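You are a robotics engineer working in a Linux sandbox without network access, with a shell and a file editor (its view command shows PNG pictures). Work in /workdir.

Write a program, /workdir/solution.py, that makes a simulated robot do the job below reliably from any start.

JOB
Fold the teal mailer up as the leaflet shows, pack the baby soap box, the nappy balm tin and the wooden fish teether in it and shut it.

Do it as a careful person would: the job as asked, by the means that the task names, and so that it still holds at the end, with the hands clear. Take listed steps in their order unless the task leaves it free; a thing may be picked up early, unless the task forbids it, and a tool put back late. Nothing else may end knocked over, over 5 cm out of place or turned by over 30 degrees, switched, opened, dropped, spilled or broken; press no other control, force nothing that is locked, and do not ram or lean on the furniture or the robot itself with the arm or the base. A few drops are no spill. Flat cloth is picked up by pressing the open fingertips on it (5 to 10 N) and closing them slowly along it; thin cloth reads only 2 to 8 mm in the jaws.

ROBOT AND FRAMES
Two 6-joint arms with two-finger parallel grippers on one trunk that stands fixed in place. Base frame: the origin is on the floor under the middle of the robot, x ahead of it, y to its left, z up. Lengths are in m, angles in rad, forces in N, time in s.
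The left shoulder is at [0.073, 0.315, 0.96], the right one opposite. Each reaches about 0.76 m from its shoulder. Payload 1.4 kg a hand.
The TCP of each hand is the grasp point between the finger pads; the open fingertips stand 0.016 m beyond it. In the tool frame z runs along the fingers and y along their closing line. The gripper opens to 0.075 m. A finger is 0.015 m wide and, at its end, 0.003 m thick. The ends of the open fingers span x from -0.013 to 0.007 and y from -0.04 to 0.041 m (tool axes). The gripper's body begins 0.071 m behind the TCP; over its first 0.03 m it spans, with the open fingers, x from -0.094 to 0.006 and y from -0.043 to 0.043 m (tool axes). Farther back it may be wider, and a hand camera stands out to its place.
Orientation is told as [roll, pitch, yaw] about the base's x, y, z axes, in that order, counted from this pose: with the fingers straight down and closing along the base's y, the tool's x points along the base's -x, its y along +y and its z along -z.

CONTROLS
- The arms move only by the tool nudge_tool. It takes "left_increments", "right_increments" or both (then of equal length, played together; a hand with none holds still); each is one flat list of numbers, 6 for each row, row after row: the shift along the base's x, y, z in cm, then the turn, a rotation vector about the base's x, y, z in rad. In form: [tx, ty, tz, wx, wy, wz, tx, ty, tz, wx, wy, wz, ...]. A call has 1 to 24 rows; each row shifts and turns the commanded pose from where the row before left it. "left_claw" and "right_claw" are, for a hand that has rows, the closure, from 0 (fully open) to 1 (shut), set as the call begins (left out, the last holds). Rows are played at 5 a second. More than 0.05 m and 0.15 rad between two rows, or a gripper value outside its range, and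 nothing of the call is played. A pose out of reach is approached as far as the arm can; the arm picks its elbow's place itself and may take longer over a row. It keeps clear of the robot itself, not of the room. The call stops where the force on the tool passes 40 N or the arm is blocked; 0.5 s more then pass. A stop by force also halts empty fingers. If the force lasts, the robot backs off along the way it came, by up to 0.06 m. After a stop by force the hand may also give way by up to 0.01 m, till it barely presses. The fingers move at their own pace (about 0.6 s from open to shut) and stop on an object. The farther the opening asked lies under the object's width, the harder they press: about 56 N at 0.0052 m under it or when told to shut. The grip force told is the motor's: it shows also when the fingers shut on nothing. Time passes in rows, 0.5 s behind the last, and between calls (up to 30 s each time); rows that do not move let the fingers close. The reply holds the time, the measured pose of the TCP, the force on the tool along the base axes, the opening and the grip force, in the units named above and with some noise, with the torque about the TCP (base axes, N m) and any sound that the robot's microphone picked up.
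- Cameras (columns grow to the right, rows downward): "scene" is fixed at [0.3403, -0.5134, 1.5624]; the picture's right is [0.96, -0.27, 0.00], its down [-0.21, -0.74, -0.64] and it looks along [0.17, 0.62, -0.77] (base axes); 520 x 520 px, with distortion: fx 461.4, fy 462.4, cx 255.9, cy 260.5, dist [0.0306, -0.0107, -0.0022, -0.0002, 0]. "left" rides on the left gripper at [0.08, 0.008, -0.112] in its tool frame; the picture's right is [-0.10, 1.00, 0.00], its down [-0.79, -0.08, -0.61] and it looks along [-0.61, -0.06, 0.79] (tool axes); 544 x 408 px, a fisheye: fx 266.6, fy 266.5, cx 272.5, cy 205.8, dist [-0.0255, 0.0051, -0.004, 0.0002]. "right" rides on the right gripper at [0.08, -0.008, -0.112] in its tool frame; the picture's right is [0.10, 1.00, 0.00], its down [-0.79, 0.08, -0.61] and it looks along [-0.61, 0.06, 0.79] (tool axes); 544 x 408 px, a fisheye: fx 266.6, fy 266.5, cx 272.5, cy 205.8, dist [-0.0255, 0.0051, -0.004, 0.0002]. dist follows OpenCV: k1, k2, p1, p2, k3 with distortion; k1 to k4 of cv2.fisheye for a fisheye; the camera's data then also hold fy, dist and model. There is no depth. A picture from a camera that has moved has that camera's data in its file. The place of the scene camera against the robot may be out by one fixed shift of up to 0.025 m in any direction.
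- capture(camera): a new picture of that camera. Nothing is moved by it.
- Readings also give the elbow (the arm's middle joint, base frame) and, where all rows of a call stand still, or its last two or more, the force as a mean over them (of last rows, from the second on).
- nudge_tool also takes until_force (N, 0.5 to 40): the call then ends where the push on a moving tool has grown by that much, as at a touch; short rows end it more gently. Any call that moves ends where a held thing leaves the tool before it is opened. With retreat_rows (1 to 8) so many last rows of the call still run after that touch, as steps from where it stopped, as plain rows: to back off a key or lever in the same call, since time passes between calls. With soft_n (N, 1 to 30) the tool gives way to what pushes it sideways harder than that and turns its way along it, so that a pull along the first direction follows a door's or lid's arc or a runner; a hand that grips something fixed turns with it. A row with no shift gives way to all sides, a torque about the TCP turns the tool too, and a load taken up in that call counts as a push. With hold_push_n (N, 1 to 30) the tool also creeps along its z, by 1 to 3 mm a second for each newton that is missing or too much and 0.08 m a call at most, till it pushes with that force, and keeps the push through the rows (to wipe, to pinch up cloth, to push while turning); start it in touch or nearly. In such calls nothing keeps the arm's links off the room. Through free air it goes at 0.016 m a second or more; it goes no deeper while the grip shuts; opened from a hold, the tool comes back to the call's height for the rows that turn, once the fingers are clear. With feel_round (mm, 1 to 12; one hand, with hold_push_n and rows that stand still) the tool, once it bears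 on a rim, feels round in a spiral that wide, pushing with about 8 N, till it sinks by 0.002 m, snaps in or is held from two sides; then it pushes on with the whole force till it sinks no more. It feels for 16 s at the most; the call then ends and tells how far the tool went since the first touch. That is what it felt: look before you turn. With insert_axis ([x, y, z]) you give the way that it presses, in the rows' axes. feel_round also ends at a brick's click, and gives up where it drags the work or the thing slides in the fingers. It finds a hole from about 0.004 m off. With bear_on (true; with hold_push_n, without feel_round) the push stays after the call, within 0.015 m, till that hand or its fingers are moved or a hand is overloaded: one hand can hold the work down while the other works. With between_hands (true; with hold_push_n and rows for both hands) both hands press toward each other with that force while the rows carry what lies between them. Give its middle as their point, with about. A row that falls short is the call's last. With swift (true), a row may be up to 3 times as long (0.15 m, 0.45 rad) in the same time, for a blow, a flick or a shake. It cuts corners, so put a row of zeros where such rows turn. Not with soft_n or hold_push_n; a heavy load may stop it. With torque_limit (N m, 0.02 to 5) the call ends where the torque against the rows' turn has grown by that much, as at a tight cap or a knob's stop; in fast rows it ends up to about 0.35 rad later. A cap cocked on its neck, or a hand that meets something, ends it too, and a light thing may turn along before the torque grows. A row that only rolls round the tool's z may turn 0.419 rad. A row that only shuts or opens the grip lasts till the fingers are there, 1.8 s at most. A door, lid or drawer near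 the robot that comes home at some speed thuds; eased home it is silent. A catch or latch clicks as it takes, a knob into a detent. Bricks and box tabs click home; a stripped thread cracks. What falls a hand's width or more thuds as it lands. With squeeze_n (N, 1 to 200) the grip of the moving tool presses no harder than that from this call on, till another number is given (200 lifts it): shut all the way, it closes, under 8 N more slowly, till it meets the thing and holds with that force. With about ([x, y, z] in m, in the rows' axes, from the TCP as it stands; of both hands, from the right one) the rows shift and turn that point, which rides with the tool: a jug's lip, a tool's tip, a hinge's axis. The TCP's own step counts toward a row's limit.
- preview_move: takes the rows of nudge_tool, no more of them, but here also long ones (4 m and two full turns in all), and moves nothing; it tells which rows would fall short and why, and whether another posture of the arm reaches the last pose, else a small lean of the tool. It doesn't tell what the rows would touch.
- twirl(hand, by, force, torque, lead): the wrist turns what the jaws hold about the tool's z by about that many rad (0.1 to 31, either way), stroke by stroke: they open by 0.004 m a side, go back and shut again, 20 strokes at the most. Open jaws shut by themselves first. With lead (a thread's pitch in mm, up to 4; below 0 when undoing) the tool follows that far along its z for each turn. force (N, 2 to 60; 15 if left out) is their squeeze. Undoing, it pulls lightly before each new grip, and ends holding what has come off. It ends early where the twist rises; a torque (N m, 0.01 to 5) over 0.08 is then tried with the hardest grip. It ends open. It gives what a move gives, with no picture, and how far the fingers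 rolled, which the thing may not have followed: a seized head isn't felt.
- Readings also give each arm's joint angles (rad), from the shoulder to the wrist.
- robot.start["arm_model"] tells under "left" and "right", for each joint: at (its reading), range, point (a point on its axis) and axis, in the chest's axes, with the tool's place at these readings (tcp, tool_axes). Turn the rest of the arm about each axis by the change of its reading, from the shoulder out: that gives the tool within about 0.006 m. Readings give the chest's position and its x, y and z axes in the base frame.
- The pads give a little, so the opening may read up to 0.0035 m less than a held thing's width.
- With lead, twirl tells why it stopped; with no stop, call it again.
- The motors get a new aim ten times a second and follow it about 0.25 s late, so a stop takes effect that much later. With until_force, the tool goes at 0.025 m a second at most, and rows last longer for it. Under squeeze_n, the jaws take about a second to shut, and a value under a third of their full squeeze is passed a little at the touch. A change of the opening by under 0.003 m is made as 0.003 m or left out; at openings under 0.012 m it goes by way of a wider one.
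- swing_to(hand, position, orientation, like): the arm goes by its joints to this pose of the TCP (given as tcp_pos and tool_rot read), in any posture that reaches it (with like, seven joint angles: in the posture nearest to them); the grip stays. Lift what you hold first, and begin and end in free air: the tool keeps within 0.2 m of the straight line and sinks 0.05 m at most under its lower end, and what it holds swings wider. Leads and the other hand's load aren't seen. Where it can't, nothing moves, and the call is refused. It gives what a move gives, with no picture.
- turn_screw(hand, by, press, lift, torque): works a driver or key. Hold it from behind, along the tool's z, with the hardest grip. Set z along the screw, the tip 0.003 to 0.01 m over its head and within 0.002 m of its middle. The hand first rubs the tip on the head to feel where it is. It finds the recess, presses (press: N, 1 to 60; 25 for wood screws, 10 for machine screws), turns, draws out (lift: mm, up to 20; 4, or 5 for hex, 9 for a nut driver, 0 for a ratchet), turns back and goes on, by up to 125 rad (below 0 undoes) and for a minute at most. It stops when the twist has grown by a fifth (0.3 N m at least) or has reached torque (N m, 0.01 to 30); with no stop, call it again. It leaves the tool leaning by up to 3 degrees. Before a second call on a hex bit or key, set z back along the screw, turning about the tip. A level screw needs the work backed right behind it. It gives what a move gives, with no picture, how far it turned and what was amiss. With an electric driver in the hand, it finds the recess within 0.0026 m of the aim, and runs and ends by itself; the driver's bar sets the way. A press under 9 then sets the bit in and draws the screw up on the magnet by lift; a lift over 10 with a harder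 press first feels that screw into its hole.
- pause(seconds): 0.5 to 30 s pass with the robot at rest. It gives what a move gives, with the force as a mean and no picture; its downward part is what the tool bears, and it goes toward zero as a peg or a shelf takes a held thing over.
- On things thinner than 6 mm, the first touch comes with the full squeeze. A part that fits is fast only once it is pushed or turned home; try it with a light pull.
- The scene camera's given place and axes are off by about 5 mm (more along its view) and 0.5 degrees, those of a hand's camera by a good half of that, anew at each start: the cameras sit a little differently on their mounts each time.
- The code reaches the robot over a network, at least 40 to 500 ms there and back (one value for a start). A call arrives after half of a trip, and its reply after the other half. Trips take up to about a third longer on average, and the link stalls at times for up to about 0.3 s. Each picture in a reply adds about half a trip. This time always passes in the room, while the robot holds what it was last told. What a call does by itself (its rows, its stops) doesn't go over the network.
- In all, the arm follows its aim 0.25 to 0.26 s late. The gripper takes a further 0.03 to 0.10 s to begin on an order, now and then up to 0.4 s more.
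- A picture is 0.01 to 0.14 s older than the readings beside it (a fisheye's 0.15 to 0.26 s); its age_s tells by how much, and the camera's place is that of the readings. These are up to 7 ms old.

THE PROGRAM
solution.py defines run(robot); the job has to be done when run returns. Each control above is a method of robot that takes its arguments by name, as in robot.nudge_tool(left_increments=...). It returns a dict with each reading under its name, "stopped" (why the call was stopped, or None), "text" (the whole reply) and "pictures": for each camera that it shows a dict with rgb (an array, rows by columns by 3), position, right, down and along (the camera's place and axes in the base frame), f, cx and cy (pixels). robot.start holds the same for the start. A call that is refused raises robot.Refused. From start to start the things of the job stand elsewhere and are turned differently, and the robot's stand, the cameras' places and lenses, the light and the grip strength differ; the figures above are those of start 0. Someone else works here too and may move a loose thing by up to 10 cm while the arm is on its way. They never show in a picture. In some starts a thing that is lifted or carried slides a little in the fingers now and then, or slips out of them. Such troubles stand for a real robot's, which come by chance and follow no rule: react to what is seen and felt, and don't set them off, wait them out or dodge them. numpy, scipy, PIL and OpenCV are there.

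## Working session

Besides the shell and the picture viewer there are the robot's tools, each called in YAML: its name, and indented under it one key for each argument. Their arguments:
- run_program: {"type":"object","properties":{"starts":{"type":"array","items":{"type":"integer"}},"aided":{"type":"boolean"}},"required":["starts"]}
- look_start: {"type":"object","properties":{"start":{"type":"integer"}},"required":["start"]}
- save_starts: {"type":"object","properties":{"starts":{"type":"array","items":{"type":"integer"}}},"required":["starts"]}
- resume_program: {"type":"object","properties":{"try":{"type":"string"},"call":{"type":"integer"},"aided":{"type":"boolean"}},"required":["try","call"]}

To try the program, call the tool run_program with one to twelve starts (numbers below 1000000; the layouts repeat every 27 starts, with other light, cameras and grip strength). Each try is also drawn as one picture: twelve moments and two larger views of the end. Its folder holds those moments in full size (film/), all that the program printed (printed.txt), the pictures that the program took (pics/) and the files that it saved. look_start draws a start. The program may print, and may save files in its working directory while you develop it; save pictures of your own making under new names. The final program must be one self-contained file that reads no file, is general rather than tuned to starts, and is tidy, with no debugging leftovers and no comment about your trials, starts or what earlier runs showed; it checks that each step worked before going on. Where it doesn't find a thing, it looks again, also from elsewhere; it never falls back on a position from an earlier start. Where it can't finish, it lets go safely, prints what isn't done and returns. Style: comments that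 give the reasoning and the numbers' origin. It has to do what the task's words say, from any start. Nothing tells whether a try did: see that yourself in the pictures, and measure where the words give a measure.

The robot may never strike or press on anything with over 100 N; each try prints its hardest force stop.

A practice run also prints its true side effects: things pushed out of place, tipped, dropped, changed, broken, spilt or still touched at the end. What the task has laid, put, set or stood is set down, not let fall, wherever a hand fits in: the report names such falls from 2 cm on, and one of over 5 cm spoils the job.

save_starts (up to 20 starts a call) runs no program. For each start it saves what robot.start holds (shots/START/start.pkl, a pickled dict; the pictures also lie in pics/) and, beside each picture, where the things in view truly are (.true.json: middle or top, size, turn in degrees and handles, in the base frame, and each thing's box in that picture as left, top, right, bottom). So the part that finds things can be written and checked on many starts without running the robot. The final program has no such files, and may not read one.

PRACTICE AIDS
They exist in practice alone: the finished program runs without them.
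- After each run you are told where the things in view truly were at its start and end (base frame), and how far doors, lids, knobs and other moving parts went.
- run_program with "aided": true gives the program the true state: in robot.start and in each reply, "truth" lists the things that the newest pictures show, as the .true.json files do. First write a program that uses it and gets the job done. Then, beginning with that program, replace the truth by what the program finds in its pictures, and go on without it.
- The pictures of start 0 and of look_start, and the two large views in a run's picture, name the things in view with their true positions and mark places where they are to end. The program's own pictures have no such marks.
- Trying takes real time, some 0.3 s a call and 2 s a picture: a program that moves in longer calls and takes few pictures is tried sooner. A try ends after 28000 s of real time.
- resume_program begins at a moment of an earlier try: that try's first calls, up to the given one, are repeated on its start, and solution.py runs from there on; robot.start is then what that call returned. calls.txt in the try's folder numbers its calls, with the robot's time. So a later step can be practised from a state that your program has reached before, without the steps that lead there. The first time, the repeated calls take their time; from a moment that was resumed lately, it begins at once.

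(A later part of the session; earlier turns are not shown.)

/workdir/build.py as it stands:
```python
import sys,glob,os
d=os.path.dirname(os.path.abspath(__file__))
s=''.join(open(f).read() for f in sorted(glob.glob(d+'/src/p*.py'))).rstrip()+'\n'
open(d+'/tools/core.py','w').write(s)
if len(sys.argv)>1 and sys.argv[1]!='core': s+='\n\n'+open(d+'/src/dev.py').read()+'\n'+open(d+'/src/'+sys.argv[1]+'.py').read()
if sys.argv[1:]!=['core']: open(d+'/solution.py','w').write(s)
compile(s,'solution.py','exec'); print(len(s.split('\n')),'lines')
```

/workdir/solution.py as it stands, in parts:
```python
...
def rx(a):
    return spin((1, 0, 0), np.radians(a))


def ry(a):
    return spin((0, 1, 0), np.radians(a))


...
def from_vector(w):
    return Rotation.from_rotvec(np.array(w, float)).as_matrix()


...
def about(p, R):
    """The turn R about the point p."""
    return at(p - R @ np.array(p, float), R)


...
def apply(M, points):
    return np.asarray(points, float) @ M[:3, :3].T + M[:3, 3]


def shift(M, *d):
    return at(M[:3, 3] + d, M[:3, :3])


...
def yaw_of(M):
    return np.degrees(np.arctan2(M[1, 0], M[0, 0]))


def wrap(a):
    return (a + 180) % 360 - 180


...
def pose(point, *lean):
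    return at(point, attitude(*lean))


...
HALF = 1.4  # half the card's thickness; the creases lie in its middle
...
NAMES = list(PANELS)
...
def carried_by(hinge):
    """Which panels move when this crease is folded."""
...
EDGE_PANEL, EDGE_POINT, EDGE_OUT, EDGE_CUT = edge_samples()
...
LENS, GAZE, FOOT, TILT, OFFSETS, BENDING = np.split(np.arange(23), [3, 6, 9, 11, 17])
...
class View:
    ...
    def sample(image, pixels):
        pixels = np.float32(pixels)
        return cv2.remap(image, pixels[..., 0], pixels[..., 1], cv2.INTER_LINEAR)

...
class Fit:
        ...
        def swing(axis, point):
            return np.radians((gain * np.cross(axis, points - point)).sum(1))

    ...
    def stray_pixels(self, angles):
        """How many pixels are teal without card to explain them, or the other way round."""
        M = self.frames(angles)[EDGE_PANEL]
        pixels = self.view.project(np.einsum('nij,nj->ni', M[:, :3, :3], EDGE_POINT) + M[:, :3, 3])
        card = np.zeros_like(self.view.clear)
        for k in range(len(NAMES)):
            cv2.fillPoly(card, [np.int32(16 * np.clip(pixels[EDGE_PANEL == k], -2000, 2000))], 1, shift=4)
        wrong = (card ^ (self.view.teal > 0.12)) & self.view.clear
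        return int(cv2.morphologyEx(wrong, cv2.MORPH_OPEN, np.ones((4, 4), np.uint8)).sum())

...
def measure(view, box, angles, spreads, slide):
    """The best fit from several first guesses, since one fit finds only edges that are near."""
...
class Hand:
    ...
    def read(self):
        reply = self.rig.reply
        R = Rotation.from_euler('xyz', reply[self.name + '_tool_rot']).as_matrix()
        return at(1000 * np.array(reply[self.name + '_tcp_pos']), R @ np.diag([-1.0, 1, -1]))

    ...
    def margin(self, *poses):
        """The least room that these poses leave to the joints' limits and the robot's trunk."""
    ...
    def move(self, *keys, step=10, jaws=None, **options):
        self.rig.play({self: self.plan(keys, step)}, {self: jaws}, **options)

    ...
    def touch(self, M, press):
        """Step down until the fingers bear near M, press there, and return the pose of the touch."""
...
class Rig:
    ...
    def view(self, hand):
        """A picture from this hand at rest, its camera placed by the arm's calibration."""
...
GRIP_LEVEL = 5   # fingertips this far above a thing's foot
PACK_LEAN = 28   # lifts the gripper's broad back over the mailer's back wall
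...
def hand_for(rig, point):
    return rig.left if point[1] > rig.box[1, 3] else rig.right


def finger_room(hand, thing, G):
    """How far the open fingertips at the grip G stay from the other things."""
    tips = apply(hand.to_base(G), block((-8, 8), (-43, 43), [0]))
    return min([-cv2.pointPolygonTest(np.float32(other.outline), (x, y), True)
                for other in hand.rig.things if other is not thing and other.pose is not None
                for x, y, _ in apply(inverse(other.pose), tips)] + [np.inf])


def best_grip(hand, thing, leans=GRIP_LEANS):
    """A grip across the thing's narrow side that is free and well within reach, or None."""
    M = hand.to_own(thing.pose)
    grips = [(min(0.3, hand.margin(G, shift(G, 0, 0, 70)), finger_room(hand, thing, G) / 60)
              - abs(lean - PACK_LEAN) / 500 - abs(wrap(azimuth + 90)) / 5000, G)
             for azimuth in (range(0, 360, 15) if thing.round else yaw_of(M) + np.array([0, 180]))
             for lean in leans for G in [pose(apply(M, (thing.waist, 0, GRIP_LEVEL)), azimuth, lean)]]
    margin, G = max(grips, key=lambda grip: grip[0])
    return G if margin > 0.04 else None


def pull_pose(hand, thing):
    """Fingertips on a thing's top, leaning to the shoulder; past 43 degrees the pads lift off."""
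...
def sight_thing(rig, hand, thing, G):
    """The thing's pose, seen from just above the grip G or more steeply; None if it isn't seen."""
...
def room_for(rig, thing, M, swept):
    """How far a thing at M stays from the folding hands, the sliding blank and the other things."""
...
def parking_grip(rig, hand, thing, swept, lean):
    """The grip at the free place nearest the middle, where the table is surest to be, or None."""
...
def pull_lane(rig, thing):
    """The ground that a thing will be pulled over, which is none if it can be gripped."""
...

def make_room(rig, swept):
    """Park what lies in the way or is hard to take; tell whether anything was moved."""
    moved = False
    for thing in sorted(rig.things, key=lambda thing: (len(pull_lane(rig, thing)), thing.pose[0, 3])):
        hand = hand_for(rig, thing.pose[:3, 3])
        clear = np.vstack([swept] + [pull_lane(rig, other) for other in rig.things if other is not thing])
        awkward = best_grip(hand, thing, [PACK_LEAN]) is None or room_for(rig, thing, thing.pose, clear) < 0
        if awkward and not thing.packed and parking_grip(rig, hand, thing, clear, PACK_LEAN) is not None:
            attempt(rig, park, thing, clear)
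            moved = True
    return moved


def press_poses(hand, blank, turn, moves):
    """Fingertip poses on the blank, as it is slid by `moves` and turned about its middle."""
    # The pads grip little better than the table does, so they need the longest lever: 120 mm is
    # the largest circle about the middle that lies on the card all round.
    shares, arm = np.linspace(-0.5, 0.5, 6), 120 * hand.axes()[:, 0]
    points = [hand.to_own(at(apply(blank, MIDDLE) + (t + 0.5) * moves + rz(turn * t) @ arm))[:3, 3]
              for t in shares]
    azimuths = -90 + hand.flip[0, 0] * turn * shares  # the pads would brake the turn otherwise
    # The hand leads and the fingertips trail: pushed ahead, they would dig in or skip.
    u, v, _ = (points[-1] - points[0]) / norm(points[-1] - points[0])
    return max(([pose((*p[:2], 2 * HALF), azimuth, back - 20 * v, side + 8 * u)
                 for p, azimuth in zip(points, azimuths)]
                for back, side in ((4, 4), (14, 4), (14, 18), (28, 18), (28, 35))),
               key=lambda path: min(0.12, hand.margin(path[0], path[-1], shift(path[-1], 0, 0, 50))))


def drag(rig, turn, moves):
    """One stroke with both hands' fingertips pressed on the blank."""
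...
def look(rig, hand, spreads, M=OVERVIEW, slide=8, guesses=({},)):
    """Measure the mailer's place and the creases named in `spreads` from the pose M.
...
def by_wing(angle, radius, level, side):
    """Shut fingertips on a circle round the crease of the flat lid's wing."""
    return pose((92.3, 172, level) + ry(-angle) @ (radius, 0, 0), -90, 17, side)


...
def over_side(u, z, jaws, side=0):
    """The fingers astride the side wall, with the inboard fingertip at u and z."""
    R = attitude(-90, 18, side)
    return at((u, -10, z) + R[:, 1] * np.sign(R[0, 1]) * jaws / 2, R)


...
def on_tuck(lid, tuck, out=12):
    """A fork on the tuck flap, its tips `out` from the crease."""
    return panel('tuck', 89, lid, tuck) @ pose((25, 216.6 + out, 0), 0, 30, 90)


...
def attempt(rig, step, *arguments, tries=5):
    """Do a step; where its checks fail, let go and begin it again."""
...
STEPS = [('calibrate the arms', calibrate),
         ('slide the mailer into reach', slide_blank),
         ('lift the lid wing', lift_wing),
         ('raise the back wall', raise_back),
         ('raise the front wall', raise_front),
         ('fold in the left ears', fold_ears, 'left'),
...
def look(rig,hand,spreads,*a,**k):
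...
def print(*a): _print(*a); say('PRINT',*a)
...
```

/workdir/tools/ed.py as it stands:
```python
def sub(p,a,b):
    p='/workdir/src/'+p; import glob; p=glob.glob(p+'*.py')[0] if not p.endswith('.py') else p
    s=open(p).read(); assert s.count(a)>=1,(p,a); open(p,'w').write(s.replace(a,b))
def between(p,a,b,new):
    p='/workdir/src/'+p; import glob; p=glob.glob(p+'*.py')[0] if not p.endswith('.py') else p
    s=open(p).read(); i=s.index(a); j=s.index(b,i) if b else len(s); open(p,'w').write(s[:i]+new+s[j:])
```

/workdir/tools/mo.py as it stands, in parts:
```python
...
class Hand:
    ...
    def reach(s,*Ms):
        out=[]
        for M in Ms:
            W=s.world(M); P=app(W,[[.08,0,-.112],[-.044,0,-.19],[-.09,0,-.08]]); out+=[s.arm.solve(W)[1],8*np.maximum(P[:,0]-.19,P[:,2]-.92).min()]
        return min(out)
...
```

```bash
cd /workdir && python3 build.py && awk 'length>100{print length": "FNR": "$0}' solution.py | sort -rn | head -70 | cut -c1-140; python3 - <<'EOF'
import ast,re,collections
s=open('/workdir/solution.py').read(); t=ast.parse(s)
names=collections.Counter(re.findall(r'[A-Za-z_]\w*',s))
for n in ast.walk(t):
    if isinstance(n,(ast.FunctionDef,ast.ClassDef)) and names[n.name]<2: print('unused',n.name)
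    if isinstance(n,ast.Attribute) and isinstance(n.ctx,ast.Store):
        if not any(isinstance(m,ast.Attribute) and m.attr==n.attr and isinstance(m.ctx,ast.Load) for m in ast.walk(t)): print('unused attr',n.attr)
for n in t.body:
    if isinstance(n,ast.Assign):
        for m in ast.walk(n.targets[0]):
            if isinstance(m,ast.Name) and names[m.id]<2: print('unused const',m.id)
for f in ast.walk(t):
    if isinstance(f,ast.FunctionDef):
        st={m.id for m in ast.walk(f) if isinstance(m,ast.Name) and isinstance(m.ctx,ast.Store)}|{a.arg for a in f.args.args}
        ld={m.id for m in ast.walk(f) if isinstance(m,ast.Name) and isinstance(m.ctx,ast.Load)}
        if st-ld-{'_','self'}: print(f.name,st-ld-{'_','self'})
EOF
```

```text
1998 lines
110: 975:         shorts = re.findall(r'(left|right) hand out of reach.*?row (\d+).*?([\d.]+) m and ([\d.]+) rad', text)
109: 1625:             hand.move((M, (0, 0, -20)), (about(M[:3, 3], rx(18)) @ M, (0, 0, -22)), (M, (0, 0, -22)), step=5)
108: 1227:         awkward = best_grip(hand, thing, [PACK_LEAN]) is None or room_for(rig, thing, thing.pose, clear) < 0
107: 1613:     hand.move((over_side(88, 60, 20, 38), (-1, 0, -10)), (over_side(88, 56, 20, 38), (-1, 0, -20)), step=4)
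106: 491:             cv2.fillPoly(card, [np.int32(16 * np.clip(pixels[EDGE_PANEL == k], -2000, 2000))], 1, shift=4)
106: 1875:     for tuck, tilt, jaws, push in ((85, 3, 70, 1.5), (102, 8, 62, 2), (116, 14, 54, 3), (126, 20, 44, 3)):
106: 1226:         clear = np.vstack([swept] + [pull_lane(rig, other) for other in rig.things if other is not thing])
105: 1759:     fork = shift(on_tuck(lid, upright), 0, (on_tuck(lid, tuck, 30) - on_tuck(lid, upright, 30))[1, 3], 0)
105: 1384:     look(rig, hand, {'back': 10, 'lid': 10, 'wing right': 15, 'back ear right': 20, 'back ear left': 20})
105: 1228:         if awkward and not thing.packed and parking_grip(rig, hand, thing, clear, PACK_LEAN) is not None:
105: 1143:         was, seen = thing.pose, sight_thing(rig, hand, thing, pull_pose(hand, thing) if G is None else G)
103: 1340:     hand.move(*[by_wing(a, r, level, 45) for a, r in ((15, 41), (30, 39), (50, 37), (98, 36))], step=5)
102: 368:         return np.stack([lens['f'] * x * scale + lens['cx'], lens['fy'] * y * scale + lens['cy']], -1)
102: 1334:     hand.move(*[(by_wing(a, edge, level, 12), ry(-a) @ (-10, 0, 0)) for a in range(7, 43, 7)], step=3)
102: 1224:     for thing in sorted(rig.things, key=lambda thing: (len(pull_lane(rig, thing)), thing.pose[0, 3])):
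102: 1093:              for lean in leans for G in [pose(apply(M, (thing.waist, 0, GRIP_LEVEL)), azimuth, lean)]]
101: 878:         """Step down until the fingers bear near M, press there, and return the pose of the touch."""
101: 465:         teal, clear = self.view.sample(self.view.teal, line), self.view.sample(self.view.clear, line)
101: 458:             columns.append(swing(M[:3, :3] @ axis, apply(M, point)) * carried_by(hinge)[self.panels])
101: 336:     parts = [np.array([(x, s * (opening / 2 + t), z) for x, z in profile for t in (0, 2 - 0.31 * z)])
101: 309:         return shift(about(self.points[0], from_vector([*self.errors[TILT], 0])), *self.errors[FOOT])
101: 208:     """For each point, how far along the sight line from `eye` the first panel is (1 = the point)."""
101: 1995:             print('Stopped, as %s. Not done: %s.' % (why, '; '.join(row[0] for row in STEPS[done:])))
101: 1839:     """The front fingertip on the flap's back, `out` from its crease, the other beyond the corner."""
101: 1526:     look(rig, hand, {'front': 3, 'back': 5, 'lid': 5, 'front ear' + side: 10, 'back ear' + side: 10},
101: 1310:     fit = max((measure(view, rig.box, {**rig.angles, **guess}, spreads, slide) for guess in guesses),
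101: 1287:         drag(rig, 1.15 * turn + np.sign(turn), 1.1 * moves)  # the fingertips slip by about that much
101: 1247:                key=lambda path: min(0.12, hand.margin(path[0], path[-1], shift(path[-1], 0, 0, 50))))
unused run
unused attr pixels
unused attr soap
unused attr tin
unused attr fish
```

```bash
cd /workdir && python3 - <<'EOF'
import sys; sys.path.insert(0,'tools')
from ed import *
sub('p4','''        shorts = re.findall(r'(left|right) hand out of reach.*?row (\\d+).*?([\\d.]+) m and ([\\d.]+) rad', text)
''','''        shorts = re.findall(
            r'(left|right) hand out of reach.*?row (\\d+).*?([\\d.]+) m and ([\\d.]+) rad', text)
''')
sub('p6','''            hand.move((M, (0, 0, -20)), (about(M[:3, 3], rx(18)) @ M, (0, 0, -22)), (M, (0, 0, -22)), step=5)
''','''            rocked = about(M[:3, 3], rx(18)) @ M
            hand.move((M, (0, 0, -20)), (rocked, (0, 0, -22)), (M, (0, 0, -22)), step=5)
''')
between('p5','def make_room','def press_poses','''def make_room(rig, swept):
    """Park what lies in the way or is hard to take; tell whether anything was moved."""
    moved = False
    for thing in sorted(rig.things, key=lambda one: (len(pull_lane(rig, one)), one.pose[0, 3])):
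        hand = hand_for(rig, thing.pose[:3, 3])
        lanes = [pull_lane(rig, other) for other in rig.things if other is not thing]
        clear = np.vstack([swept] + lanes)
        in_the_way = room_for(rig, thing, thing.pose, clear) < 0
        if thing.packed or not (in_the_way or best_grip(hand, thing, [PACK_LEAN]) is None):
            continue
        if parking_grip(rig, hand, thing, clear, PACK_LEAN) is not None:
            attempt(rig, park, thing, clear)
            moved = True
    return moved


''')
sub('p6','''    hand.move((over_side(88, 60, 20, 38), (-1, 0, -10)), (over_side(88, 56, 20, 38), (-1, 0, -20)), step=4)
''','''    hand.move((over_side(88, 60, 20, 38), (-1, 0, -10)),
              (over_side(88, 56, 20, 38), (-1, 0, -20)), step=4)
''')
sub('p3_','''        card = np.zeros_like(self.view.clear)
        for k in range(len(NAMES)):
            cv2.fillPoly(card, [np.int32(16 * np.clip(pixels[EDGE_PANEL == k], -2000, 2000))], 1, shift=4)
''','''        card, corners = np.zeros_like(self.view.clear), np.int32(16 * np.clip(pixels, -2000, 2000))
        for k in range(len(NAMES)):
            cv2.fillPoly(card, [corners[EDGE_PANEL == k]], 1, shift=4)
''')
sub('p8','''    for tuck, tilt, jaws, push in ((85, 3, 70, 1.5), (102, 8, 62, 2), (116, 14, 54, 3), (126, 20, 44, 3)):
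''','''    for tuck, tilt, jaws, push in ((85, 3, 70, 1.5), (102, 8, 62, 2), (116, 14, 54, 3),
                                   (126, 20, 44, 3)):
''')
sub('p8','''    fork = shift(on_tuck(lid, upright), 0, (on_tuck(lid, tuck, 30) - on_tuck(lid, upright, 30))[1, 3], 0)
''','''    behind = (on_tuck(lid, tuck, 30) - on_tuck(lid, upright, 30))[1, 3]
    fork = shift(on_tuck(lid, upright), 0, behind, 0)
''')
sub('p6','''    look(rig, hand, {'back': 10, 'lid': 10, 'wing right': 15, 'back ear right': 20, 'back ear left': 20})
''','''    look(rig, hand, {'back': 10, 'lid': 10, 'wing right': 15, 'back ear right': 20,
                     'back ear left': 20})
''')
sub('p5','''        was, seen = thing.pose, sight_thing(rig, hand, thing, pull_pose(hand, thing) if G is None else G)
''','''        was = thing.pose
        seen = sight_thing(rig, hand, thing, pull_pose(hand, thing) if G is None else G)
''')
sub('p6','''    hand.move(*[by_wing(a, r, level, 45) for a, r in ((15, 41), (30, 39), (50, 37), (98, 36))], step=5)
''','''    hand.move(*[by_wing(a, r, level, 45) for a, r in ((15, 41), (30, 39), (50, 37), (98, 36))],
              step=5)
''')
sub('p3_','''        return np.stack([lens['f'] * x * scale + lens['cx'], lens['fy'] * y * scale + lens['cy']], -1)
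''','''        return np.stack([lens['f'] * x * scale + lens['cx'],
                         lens['fy'] * y * scale + lens['cy']], -1)
''')
sub('p6','''    hand.move(*[(by_wing(a, edge, level, 12), ry(-a) @ (-10, 0, 0)) for a in range(7, 43, 7)], step=3)
''','''    hand.move(*[(by_wing(a, edge, level, 12), ry(-a) @ (-10, 0, 0)) for a in range(7, 43, 7)],
              step=3)
''')
sub('p5','''    grips = [(min(0.3, hand.margin(G, shift(G, 0, 0, 70)), finger_room(hand, thing, G) / 60)
              - abs(lean - PACK_LEAN) / 500 - abs(wrap(azimuth + 90)) / 5000, G)
             for azimuth in (range(0, 360, 15) if thing.round else yaw_of(M) + np.array([0, 180]))
             for lean in leans for G in [pose(apply(M, (thing.waist, 0, GRIP_LEVEL)), azimuth, lean)]]
''','''    point, grips = apply(M, (thing.waist, 0, GRIP_LEVEL)), []
    for azimuth in range(0, 360, 15) if thing.round else yaw_of(M) + np.array([0, 180]):
        for lean in leans:
            G = pose(point, azimuth, lean)
            room = min(0.3, hand.margin(G, shift(G, 0, 0, 70)), finger_room(hand, thing, G) / 60)
            grips.append((room - abs(lean - PACK_LEAN) / 500 - abs(wrap(azimuth + 90)) / 5000, G))
''')
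sub('p4','"""Step down until the fingers bear near M, press there, and return the pose of the touch."""','"""Step down until the fingers bear near M, press there, and return that pose."""')
sub('p3_','''        teal, clear = self.view.sample(self.view.teal, line), self.view.sample(self.view.clear, line)
        teal = np.clip(teal, -0.1, 0.5)
''','''        teal = np.clip(self.view.sample(self.view.teal, line), -0.1, 0.5)
        clear = self.view.sample(self.view.clear, line)
''')
sub('p3_','''            columns.append(swing(M[:3, :3] @ axis, apply(M, point)) * carried_by(hinge)[self.panels])
''','''            moves = carried_by(hinge)[self.panels]
            columns.append(moves * swing(M[:3, :3] @ axis, apply(M, point)))
''')
sub('p3_','''    parts = [np.array([(x, s * (opening / 2 + t), z) for x, z in profile for t in (0, 2 - 0.31 * z)])
             for s in (1, -1)]
''','''    finger = np.array([(x, opening / 2 + t, z) for x, z in profile for t in (0, 2 - 0.31 * z)])
    parts = [finger, finger * (1, -1, 1)]
''')
sub('p2','''        return shift(about(self.points[0], from_vector([*self.errors[TILT], 0])), *self.errors[FOOT])
''','''        tilted = about(self.points[0], from_vector([*self.errors[TILT], 0]))
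        return shift(tilted, *self.errors[FOOT])
''')
sub('p1','"""For each point, how far along the sight line from `eye` the first panel is (1 = the point)."""','"""How far along each sight line the first panel is, from 0 at `eye` to 1 at the point."""')
sub('p9','''            print('Stopped, as %s. Not done: %s.' % (why, '; '.join(row[0] for row in STEPS[done:])))
''','''            left = '; '.join(row[0] for row in STEPS[done:])
            print('Stopped, as %s. Not done: %s.' % (why, left))
''')
sub('p8','''"""The front fingertip on the flap's back, `out` from its crease, the other beyond the corner."""''','''"""The front fingertip on the flap's back, `out` from its crease; the other behind the lid."""''')
sub('p6','''    look(rig, hand, {'front': 3, 'back': 5, 'lid': 5, 'front ear' + side: 10, 'back ear' + side: 10},
         pose((170, -20, 110), -90, 10, 20))
    if min(rig.angles['front ear' + side], rig.angles['back ear' + side]) < 60:
''','''    ears = {'front ear' + side: 10, 'back ear' + side: 10}
    look(rig, hand, {'front': 3, 'back': 5, 'lid': 5, **ears}, pose((170, -20, 110), -90, 10, 20))
    if min(rig.angles[ear] for ear in ears) < 60:
''')
sub('p6','''    fit = max((measure(view, rig.box, {**rig.angles, **guess}, spreads, slide) for guess in guesses),
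              key=lambda fit: fit.score)
''','''    fits = [measure(view, rig.box, {**rig.angles, **guess}, spreads, slide) for guess in guesses]
    fit = max(fits, key=lambda fit: fit.score)
''')
sub('p5','''        drag(rig, 1.15 * turn + np.sign(turn), 1.1 * moves)  # the fingertips slip by about that much
''','''        drag(rig, 1.15 * turn + np.sign(turn), 1.1 * moves)  # the fingertips slip a little
''')
sub('p5','''    return max(([pose((*p[:2], 2 * HALF), azimuth, back - 20 * v, side + 8 * u)
                 for p, azimuth in zip(points, azimuths)]
                for back, side in ((4, 4), (14, 4), (14, 18), (28, 18), (28, 35))),
               key=lambda path: min(0.12, hand.margin(path[0], path[-1], shift(path[-1], 0, 0, 50))))
''','''    paths = [[pose((*p[:2], 2 * HALF), azimuth, back - 20 * v, side + 8 * u)
              for p, azimuth in zip(points, azimuths)]
             for back, side in ((4, 4), (14, 4), (14, 18), (28, 18), (28, 35))]
    return max(paths, key=lambda p: min(0.12, hand.margin(p[0], p[-1], shift(p[-1], 0, 0, 50))))
''')
EOF
python3 build.py && awk 'length>100{print length": "FNR": "$0}' solution.py; grep -n "def press_poses" -B3 solution.py; cp -r src src_bak_132
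```

```text
2016 lines
1241-    return moved
1242-
1243-
1244:def press_poses(hand, blank, turn, moves):
```

run_program:
  starts: [54,55,56,57,58,59,60,61,62,63]

```text
start 54: the program ran to its end; ended at 1160 s after 585 calls; force stops 0; side effects: none; picture: runs/133_start54/film.png
truly, at the start (base frame, m): teal mailer middle [0.458, 0.062, 0.741], turned -74.0 degrees; baby soap box middle [0.396, 0.491, 0.749], turned 87.0 degrees; teal mailer inside top [0.462, 0.063, 0.743], turned -74.0 degrees; nappy balm tin middle [0.54, 0.346, 0.749], turned -96.0 degrees; wooden fish teether middle [0.424, -0.245, 0.749], turned 64.0 degrees; teal mailer left front ear middle [0.345, 0.157, 0.741], turned to -0.0 degrees (shut 90.0, open 0.0); teal mailer left inner wall middle [0.403, 0.25, 0.741], turned to 0.0 degrees (shut 90.0, open 0.0); teal mailer left wall top middle [0.412, 0.22, 0.741], turned to 0.0 degrees (shut 90.0, open 0.0); teal mailer front wall middle [0.379, 0.038, 0.741], turned to 0.0 degrees (shut 90.0, open 0.0); teal mailer left outer wall middle [0.421, 0.189, 0.741], turned to -0.0 degrees (shut 90.0, open 0.0); teal mailer right front ear middle [0.415, -0.08, 0.741], turned to -0.0 degrees (shut 90.0, open 0.0); teal mailer left back ear middle [0.502, 0.203, 0.741], turned to 0.0 degrees (shut 90.0, open 0.0); teal mailer right outer wall middle [0.496, -0.065, 0.741], turned to -0.0 degrees (shut 90.0, open 0.0); teal mailer right wall top middle [0.505, -0.096, 0.741], turned to 0.0 degrees (shut 90.0, open 0.0); teal mailer right inner wall middle [0.514, -0.127, 0.741], turned to 0.0 degrees (shut 90.0, open 0.0); teal mailer back wall middle [0.538, 0.085, 0.741], turned to -0.0 degrees (shut 90.0,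 open 0.0)
truly, at the end (base frame, m): teal mailer middle [0.419, -0.009, 0.741], turned -88.0 degrees; baby soap box middle [0.423, 0.049, 0.752], turned -2.0 degrees; teal mailer inside top [0.423, -0.009, 0.743], turned -88.0 degrees; nappy balm tin middle [0.429, -0.07, 0.752], turned -94.0 degrees; wooden fish teether middle [0.424, -0.009, 0.752], turned 2.0 degrees; teal mailer right wall top middle [0.424, -0.109, 0.799], turned to 91.8 degrees (shut 90.0, open 0.0); teal mailer left wall top middle [0.415, 0.091, 0.799], turned to 93.2 degrees (shut 90.0, open 0.0); teal mailer right outer wall middle [0.424, -0.113, 0.771], turned to 89.5 degrees (shut 90.0, open 0.0); teal mailer right inner wall middle [0.423, -0.106, 0.771], turned to 87.5 degrees (shut 90.0, open 0.0); teal mailer right lid wing middle [0.424, -0.101, 0.776], turned to 90.0 degrees (shut 90.0, open 0.0); teal mailer left outer wall middle [0.415, 0.094, 0.771], turned to 89.5 degrees (shut 90.0, open 0.0); teal mailer left inner wall middle [0.416, 0.087, 0.771], turned to 86.1 degrees (shut 90.0, open 0.0); teal mailer lid middle [0.42, -0.009, 0.797], turned to 90.9 degrees (shut 90.0, open 0.0); teal mailer front wall middle [0.365, -0.012, 0.77], turned to 89.1 degrees (shut 90.0, open 0.0); teal mailer tuck flap middle [0.368, -0.011, 0.77], turned to 88.7 degrees (shut 90.0, open 0.0); teal mailer back wall middle [0.473, -0.007, 0.771], turned to 91.3 degrees (shut 90.0, open 0.0)
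truly, parts that move: teal mailer left front ear turns from 90 (shut) to 0 (open) degrees: -0 at the start, -0 to 159.2 on the way, 89.5 at the end; teal mailer left inner wall turns from 90 (shut) to 0 (open) degrees: 0 at the start, 0 to 111 on the way, 86.1 at the end; teal mailer left wall top turns from 90 (shut) to 0 (open) degrees: 0 at the start, 0 to 100.1 on the way, 93.2 at the end; teal mailer front wall turns from 90 (shut) to 0 (open) degrees: 0 at the start, 0 to 116.6 on the way, 89.1 at the end; teal mailer left outer wall turns from 90 (shut) to 0 (open) degrees: -0 at the start, -0 to 90.5 on the way, 89.5 at the end; teal mailer right front ear turns from 90 (shut) to 0 (open) degrees: -0 at the start, -0 to 172 on the way, 89.5 at the end; teal mailer left back ear turns from 90 (shut) to 0 (open) degrees: 0 at the start, -41.4 to 168.8 on the way, 89.5 at the end; teal mailer right outer wall turns from 90 (shut) to 0 (open) degrees: -0 at the start, -0 to 90.4 on the way, 89.5 at the end
pack: a move was stopped (stopped in row 4 (right hand): the held thing left the tool; the commanded pose is now the measured one); trying again
The mailer is folded, packed and shut.

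start 55: the program ran to its end; ended at 892 s after 604 calls; force stops 0; side effects: none; picture: runs/133_start55/film.png
truly, at the start (base frame, m): teal mailer middle [0.41, -0.003, 0.741], turned -109.0 degrees; baby soap box middle [0.739, 0.185, 0.749], turned -154.0 degrees; teal mailer inside top [0.414, -0.004, 0.743], turned -109.0 degrees; nappy balm tin middle [0.506, 0.282, 0.749], turned 142.0 degrees; wooden fish teether middle [0.5, -0.291, 0.749], turned -83.0 degrees; teal mailer left front ear middle [0.374, 0.141, 0.741], turned to -0.0 degrees (shut 90.0, open 0.0); teal mailer front wall middle [0.332, 0.025, 0.741], turned to -0.0 degrees (shut 90.0, open 0.0); teal mailer right front ear middle [0.292, -0.092, 0.741], turned to -0.0 degrees (shut 90.0, open 0.0); teal mailer left outer wall middle [0.454, 0.122, 0.741], turned to -0.0 degrees (shut 90.0, open 0.0); teal mailer left wall top middle [0.464, 0.153, 0.741], turned to 0.0 degrees (shut 90.0, open 0.0); teal mailer right outer wall middle [0.366, -0.128, 0.741], turned to -0.0 degrees (shut 90.0, open 0.0); teal mailer right wall top middle [0.356, -0.158, 0.741], turned to 0.0 degrees (shut 90.0, open 0.0); teal mailer left inner wall middle [0.475, 0.183, 0.741], turned to 0.0 degrees (shut 90.0, open 0.0); teal mailer right inner wall middle [0.345, -0.188, 0.741], turned to 0.0 degrees (shut 90.0, open 0.0); teal mailer left back ear middle [0.528, 0.087, 0.741], turned to 0.0 degrees (shut 90.0, open 0.0); teal mailer right back ear middle [0.446, -0.146, 0.741], turned to 0.0 degrees (shut 90.0, open 0.0)
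truly, at the end (base frame, m): teal mailer middle [0.409, -0.011, 0.741], turned -89.0 degrees; baby soap box middle [0.413, 0.048, 0.752], turned 177.0 degrees; teal mailer inside top [0.413, -0.011, 0.743], turned -89.0 degrees; nappy balm tin middle [0.414, -0.078, 0.752], turned 145.0 degrees; wooden fish teether middle [0.413, -0.011, 0.752], turned 1.0 degrees; teal mailer right wall top middle [0.41, -0.112, 0.799], turned to 93.0 degrees (shut 90.0, open 0.0); teal mailer right outer wall middle [0.41, -0.115, 0.771], turned to 89.5 degrees (shut 90.0, open 0.0); teal mailer left wall top middle [0.408, 0.089, 0.799], turned to 93.0 degrees (shut 90.0, open 0.0); teal mailer right lid wing middle [0.411, -0.104, 0.776], turned to 88.9 degrees (shut 90.0, open 0.0); teal mailer right inner wall middle [0.41, -0.108, 0.771], turned to 86.3 degrees (shut 90.0, open 0.0); teal mailer left outer wall middle [0.408, 0.092, 0.771], turned to 89.5 degrees (shut 90.0, open 0.0); teal mailer left lid wing middle [0.409, 0.081, 0.776], turned to 88.9 degrees (shut 90.0, open 0.0); teal mailer left inner wall middle [0.408, 0.085, 0.771], turned to 86.3 degrees (shut 90.0, open 0.0); teal mailer lid middle [0.409, -0.011, 0.797], turned to 91.0 degrees (shut 90.0, open 0.0); teal mailer front wall middle [0.355, -0.012, 0.77], turned to 89.1 degrees (shut 90.0, open 0.0); teal mailer tuck flap middle [0.358, -0.012, 0.77], turned to 88.5 degrees (shut 90.0, open 0.0)
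truly, parts that move: teal mailer left front ear turns from 90 (shut) to 0 (open) degrees: -0 at the start, -0 to 163.6 on the way, 89.5 at the end; teal mailer front wall turns from 90 (shut) to 0 (open) degrees: -0 at the start, -0 to 116.2 on the way, 89.1 at the end; teal mailer right front ear turns from 90 (shut) to 0 (open) degrees: -0 at the start, -0 to 172 on the way, 89.5 at the end; teal mailer left outer wall turns from 90 (shut) to 0 (open) degrees: -0 at the start, -0 to 90.4 on the way, 89.5 at the end; teal mailer left wall top turns from 90 (shut) to 0 (open) degrees: 0 at the start, 0 to 94.8 on the way, 93 at the end; teal mailer right outer wall turns from 90 (shut) to 0 (open) degrees: -0 at the start, -0 to 90.4 on the way, 89.5 at the end; teal mailer right wall top turns from 90 (shut) to 0 (open) degrees: 0 at the start, 0 to 100.2 on the way, 93 at the end; teal mailer left inner wall turns from 90 (shut) to 0 (open) degrees: 0 at the start, 0 to 110.1 on the way, 86.3 at the end
The mailer is folded, packed and shut.

start 56: the program ran to its end; ended at 946 s after 581 calls; force stops 0; side effects: none; picture: runs/133_start56/film.png
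truly, at the start (base frame, m): teal mailer middle [0.475, -0.01, 0.741], turned -78.0 degrees; baby soap box middle [0.482, 0.403, 0.749], turned 49.0 degrees; teal mailer inside top [0.479, -0.009, 0.743], turned -78.0 degrees; nappy balm tin middle [0.683, 0.265, 0.749], turned 96.0 degrees; wooden fish teether middle [0.64, -0.411, 0.749], turned 165.0 degrees; teal mailer right front ear middle [0.422, -0.148, 0.741], turned to -0.0 degrees (shut 90.0, open 0.0); teal mailer left inner wall middle [0.433, 0.182, 0.741], turned to 0.0 degrees (shut 90.0, open 0.0); teal mailer right inner wall middle [0.518, -0.202, 0.741], turned to 0.0 degrees (shut 90.0, open 0.0); teal mailer right wall top middle [0.511, -0.171, 0.741], turned to 0.0 degrees (shut 90.0, open 0.0)
truly, at the end (base frame, m): teal mailer middle [0.405, -0.006, 0.741], turned -91.0 degrees; baby soap box middle [0.412, 0.051, 0.752], turned -5.0 degrees; teal mailer inside top [0.409, -0.006, 0.743], turned -91.0 degrees; nappy balm tin middle [0.403, -0.071, 0.752], turned 98.0 degrees; wooden fish teether middle [0.397, -0.004, 0.752], turned -180.0 degrees; teal mailer left lid wing middle [0.475, 0.106, 0.851], turned to 1.1 degrees (shut 90.0, open 0.0); teal mailer right lid wing middle [0.451, -0.097, 0.856], turned to 94.8 degrees (shut 90.0, open 0.0); teal mailer right wall top middle [0.403, -0.106, 0.799], turned to 93.3 degrees (shut 90.0, open 0.0); teal mailer left wall top middle [0.407, 0.095, 0.799], turned to 92.2 degrees (shut 90.0, open 0.0); teal mailer right outer wall middle [0.403, -0.109, 0.771], turned to 89.5 degrees (shut 90.0, open 0.0); teal mailer left outer wall middle [0.407, 0.098, 0.771], turned to 89.5 degrees (shut 90.0, open 0.0); teal mailer right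 inner wall middle [0.403, -0.102, 0.771], turned to 86.0 degrees (shut 90.0, open 0.0); teal mailer left inner wall middle [0.407, 0.091, 0.771], turned to 87.0 degrees (shut 90.0, open 0.0); teal mailer tuck flap middle [0.487, -0.007, 0.926], turned to 15.3 degrees (shut 90.0, open 0.0); teal mailer lid middle [0.473, -0.007, 0.85], turned to -15.3 degrees (shut 90.0, open 0.0); teal mailer front wall middle [0.351, -0.004, 0.77], turned to 89.9 degrees (shut 90.0, open 0.0)
truly, parts that move: teal mailer right front ear turns from 90 (shut) to 0 (open) degrees: -0 at the start, -0 to 172 on the way, 89.5 at the end; teal mailer left inner wall turns from 90 (shut) to 0 (open) degrees: 0 at the start, 0 to 110.7 on the way, 87 at the end; teal mailer right inner wall turns from 90 (shut) to 0 (open) degrees: 0 at the start, 0 to 111.5 on the way, 86 at the end; teal mailer right wall top turns from 90 (shut) to 0 (open) degrees: 0 at the start, 0 to 100.1 on the way, 93.3 at the end; teal mailer left wall top turns from 90 (shut) to 0 (open) degrees: 0 at the start, 0 to 94.3 on the way, 92.2 at the end; teal mailer left outer wall turns from 90 (shut) to 0 (open) degrees: -0 at the start, -0 to 90.4 on the way, 89.5 at the end; teal mailer left front ear turns from 90 (shut) to 0 (open) degrees: -0 at the start, -0 to 158.5 on the way, 89.5 at the end; teal mailer left back ear turns from 90 (shut) to 0 (open) degrees: 0 at the start, -38.8 to 164.2 on the way, 89.5 at the end
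fold_wing: the mailer does not look as it should; trying again
fold_wing: the mailer does not look as it should; trying again
fold_wing: the mailer does not look as it should; trying again
fold_wing: the mailer does not look as it should; trying again
Stopped, as the mailer does not look as it should. Not done: fold in the left wing; fold the tuck flap; shut the lid.

start 57: the program ran to its end; ended at 1048 s after 648 calls; force stops 0; side effects: none; picture: runs/133_start57/film.png
truly, at the start (base frame, m): teal mailer middle [0.425, -0.005, 0.741], turned -33.0 degrees; baby soap box middle [0.639, 0.298, 0.749], turned 55.0 degrees; teal mailer inside top [0.427, -0.002, 0.743], turned -33.0 degrees; nappy balm tin middle [0.313, 0.283, 0.749], turned 126.0 degrees; wooden fish teether middle [0.446, -0.379, 0.749], turned -23.0 degrees; teal mailer front wall middle [0.38, -0.074, 0.741], turned to 0.0 degrees (shut 90.0, open 0.0); teal mailer left front ear middle [0.277, -0.005, 0.741], turned to -0.0 degrees (shut 90.0, open 0.0); teal mailer left inner wall middle [0.26, 0.103, 0.741], turned to 0.0 degrees (shut 90.0, open 0.0); teal mailer left wall top middle [0.287, 0.085, 0.741], turned to 0.0 degrees (shut 90.0, open 0.0); teal mailer left back ear middle [0.366, 0.131, 0.741], turned to 0.0 degrees (shut 90.0, open 0.0); teal mailer left outer wall middle [0.314, 0.068, 0.741], turned to -0.0 degrees (shut 90.0, open 0.0); teal mailer left lid wing middle [0.421, 0.195, 0.741], turned to 0.0 degrees (shut 90.0, open 0.0); teal mailer right front ear middle [0.484, -0.141, 0.741], turned to -0.0 degrees (shut 90.0, open 0.0); teal mailer right outer wall middle [0.536, -0.078, 0.741], turned to -0.0 degrees (shut 90.0, open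 0.0); teal mailer back wall middle [0.471, 0.065, 0.741], turned to -0.0 degrees (shut 90.0, open 0.0); teal mailer right wall top middle [0.563, -0.095, 0.741], turned to 0.0 degrees (shut 90.0, open 0.0)
truly, at the end (base frame, m): teal mailer middle [0.416, -0.015, 0.741], turned -91.0 degrees; baby soap box middle [0.422, 0.045, 0.752], turned -6.0 degrees; teal mailer inside top [0.42, -0.015, 0.743], turned -91.0 degrees; nappy balm tin middle [0.421, -0.076, 0.752], turned 82.0 degrees; wooden fish teether middle [0.419, -0.016, 0.752], turned 2.0 degrees; teal mailer right wall top middle [0.414, -0.115, 0.799], turned to 92.6 degrees (shut 90.0, open 0.0); teal mailer right outer wall middle [0.414, -0.118, 0.771], turned to 89.5 degrees (shut 90.0, open 0.0); teal mailer right inner wall middle [0.414, -0.111, 0.771], turned to 86.7 degrees (shut 90.0, open 0.0); teal mailer right lid wing middle [0.415, -0.105, 0.776], turned to 94.8 degrees (shut 90.0, open 0.0); teal mailer left wall top middle [0.418, 0.086, 0.799], turned to 92.4 degrees (shut 90.0, open 0.0); teal mailer left outer wall middle [0.418, 0.089, 0.771], turned to 89.5 degrees (shut 90.0, open 0.0); teal mailer left inner wall middle [0.418, 0.082, 0.771], turned to 86.9 degrees (shut 90.0, open 0.0); teal mailer left lid wing middle [0.418, 0.078, 0.776], turned to 89.5 degrees (shut 90.0, open 0.0); teal mailer lid middle [0.416, -0.015, 0.797], turned to 91.2 degrees (shut 90.0, open 0.0); teal mailer front wall middle [0.361, -0.014, 0.77], turned to 89.1 degrees (shut 90.0, open 0.0); teal mailer tuck flap middle [0.364, -0.014, 0.769], turned to 88.4 degrees (shut 90.0, open 0.0)
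truly, parts that move: teal mailer front wall turns from 90 (shut) to 0 (open) degrees: 0 at the start, 0 to 116.3 on the way, 89.1 at the end; teal mailer left front ear turns from 90 (shut) to 0 (open) degrees: -0 at the start, -0 to 159.6 on the way, 89.5 at the end; teal mailer left inner wall turns from 90 (shut) to 0 (open) degrees: 0 at the start, 0 to 110.7 on the way, 86.9 at the end; teal mailer left wall top turns from 90 (shut) to 0 (open) degrees: 0 at the start, 0 to 99.6 on the way, 92.4 at the end; teal mailer left back ear turns from 90 (shut) to 0 (open) degrees: 0 at the start, -40.3 to 167.6 on the way, 89.5 at the end; teal mailer left outer wall turns from 90 (shut) to 0 (open) degrees: -0 at the start, -0 to 90.4 on the way, 89.5 at the end; teal mailer left lid wing turns from 90 (shut) to 0 (open) degrees: 0 at the start, 0 to 172 on the way, 89.5 at the end; teal mailer right front ear turns from 90 (shut) to 0 (open) degrees: -0 at the start, -0 to 172 on the way, 89.5 at the end
lift_wing: the lid wing has not come up; trying again
The mailer is folded, packed and shut.

start 58: the program ran to its end; ended at 883 s after 571 calls; force stops 0; side effects: none; picture: runs/133_start58/film.png
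truly, at the start (base frame, m): teal mailer middle [0.388, 0.017, 0.741], turned -97.0 degrees; baby soap box middle [0.534, 0.366, 0.749], turned -170.0 degrees; teal mailer inside top [0.392, 0.017, 0.743], turned -97.0 degrees; nappy balm tin middle [0.571, 0.229, 0.749], turned 136.0 degrees; wooden fish teether middle [0.424, -0.294, 0.749], turned -43.0 degrees; teal mailer right front ear middle [0.292, -0.095, 0.741], turned to -0.0 degrees (shut 90.0, open 0.0); teal mailer right outer wall middle [0.372, -0.114, 0.741], turned to -0.0 degrees (shut 90.0, open 0.0); teal mailer right wall top middle [0.368, -0.146, 0.741], turned to 0.0 degrees (shut 90.0, open 0.0); teal mailer right inner wall middle [0.364, -0.178, 0.741], turned to 0.0 degrees (shut 90.0, open 0.0); teal mailer left front ear middle [0.322, 0.15, 0.741], turned to -0.0 degrees (shut 90.0, open 0.0); teal mailer front wall middle [0.306, 0.027, 0.741], turned to -0.0 degrees (shut 90.0, open 0.0); teal mailer left inner wall middle [0.412, 0.213, 0.741], turned to 0.0 degrees (shut 90.0, open 0.0); teal mailer left wall top middle [0.408, 0.181, 0.741], turned to 0.0 degrees (shut 90.0, open 0.0); teal mailer right back ear middle [0.454, -0.115, 0.741], turned to 0.0 degrees (shut 90.0, open 0.0); teal mailer left outer wall middle [0.404, 0.149, 0.741], turned to -0.0 degrees (shut 90.0, open 0.0); teal mailer back wall middle [0.47, 0.007, 0.741], turned to -0.0 degrees (shut 90.0, open 0.0)
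truly, at the end (base frame, m): teal mailer middle [0.407, 0.004, 0.741], turned -88.0 degrees; baby soap box middle [0.407, 0.062, 0.752], turned 180.0 degrees; teal mailer inside top [0.411, 0.004, 0.743], turned -88.0 degrees; nappy balm tin middle [0.413, -0.06, 0.752], turned 137.0 degrees; wooden fish teether middle [0.407, 0.003, 0.752], turned 1.0 degrees; teal mailer right wall top middle [0.409, -0.097, 0.799], turned to 93.2 degrees (shut 90.0, open 0.0); teal mailer left wall top middle [0.404, 0.104, 0.799], turned to 93.0 degrees (shut 90.0, open 0.0); teal mailer right outer wall middle [0.409, -0.1, 0.771], turned to 89.5 degrees (shut 90.0, open 0.0); teal mailer left outer wall middle [0.404, 0.107, 0.771], turned to 89.5 degrees (shut 90.0, open 0.0); teal mailer right inner wall middle [0.409, -0.093, 0.771], turned to 86.1 degrees (shut 90.0, open 0.0); teal mailer right lid wing middle [0.41, -0.088, 0.776], turned to 89.7 degrees (shut 90.0, open 0.0); teal mailer left lid wing middle [0.405, 0.096, 0.776], turned to 89.0 degrees (shut 90.0, open 0.0); teal mailer left inner wall middle [0.404, 0.1, 0.771], turned to 86.3 degrees (shut 90.0, open 0.0); teal mailer lid middle [0.407, 0.004, 0.797], turned to 91.1 degrees (shut 90.0, open 0.0); teal mailer front wall middle [0.352, 0.002, 0.77], turned to 89.1 degrees (shut 90.0, open 0.0); teal mailer tuck flap middle [0.355, 0.002, 0.769], turned to 88.5 degrees (shut 90.0, open 0.0)
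truly, parts that move: teal mailer right front ear turns from 90 (shut) to 0 (open) degrees: -0 at the start, -0 to 172 on the way, 89.5 at the end; teal mailer right outer wall turns from 90 (shut) to 0 (open) degrees: -0 at the start, -0 to 90.4 on the way, 89.5 at the end; teal mailer right wall top turns from 90 (shut) to 0 (open) degrees: 0 at the start, 0 to 100.4 on the way, 93.2 at the end; teal mailer right inner wall turns from 90 (shut) to 0 (open) degrees: 0 at the start, 0 to 110.2 on the way, 86.1 at the end; teal mailer left front ear turns from 90 (shut) to 0 (open) degrees: -0 at the start, -0 to 161.1 on the way, 89.5 at the end; teal mailer front wall turns from 90 (shut) to 0 (open) degrees: -0 at the start, -0 to 116.8 on the way, 89.1 at the end; teal mailer left inner wall turns from 90 (shut) to 0 (open) degrees: 0 at the start, 0 to 110.9 on the way, 86.3 at the end; teal mailer left wall top turns from 90 (shut) to 0 (open) degrees: 0 at the start, 0 to 98 on the way, 93 at the end
The mailer is folded, packed and shut.

start 59: the program ran to its end; ended at 901 s after 580 calls; force stops 0; side effects: none; picture: runs/133_start59/film.png
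truly, at the start (base frame, m): teal mailer middle [0.35, 0.091, 0.741], turned -97.0 degrees; baby soap box middle [0.483, 0.306, 0.749], turned -83.0 degrees; teal mailer inside top [0.354, 0.091, 0.743], turned -97.0 degrees; nappy balm tin middle [0.387, 0.392, 0.749], turned -67.0 degrees; wooden fish teether middle [0.468, -0.344, 0.749], turned -24.0 degrees; teal mailer right wall top middle [0.329, -0.072, 0.741], turned to 0.0 degrees (shut 90.0, open 0.0); teal mailer right inner wall middle [0.325, -0.104, 0.741], turned to 0.0 degrees (shut 90.0, open 0.0); teal mailer right outer wall middle [0.333, -0.04, 0.741], turned to 0.0 degrees (shut 90.0, open 0.0); teal mailer left front ear middle [0.284, 0.224, 0.741], turned to -0.0 degrees (shut 90.0, open 0.0); teal mailer left outer wall middle [0.367, 0.223, 0.741], turned to -0.0 degrees (shut 90.0, open 0.0); teal mailer left wall top middle [0.371, 0.255, 0.741], turned to 0.0 degrees (shut 90.0, open 0.0); teal mailer left inner wall middle [0.375, 0.286, 0.741], turned to 0.0 degrees (shut 90.0, open 0.0); teal mailer right front ear middle [0.253, -0.021, 0.741], turned to -0.0 degrees (shut 90.0, open 0.0); teal mailer right back ear middle [0.415, -0.042, 0.741], turned to 0.0 degrees (shut 90.0, open 0.0); teal mailer left back ear middle [0.446, 0.204, 0.741], turned to 0.0 degrees (shut 90.0, open 0.0); teal mailer front wall middle [0.268, 0.102, 0.741], turned to -0.0 degrees (shut 90.0, open 0.0)
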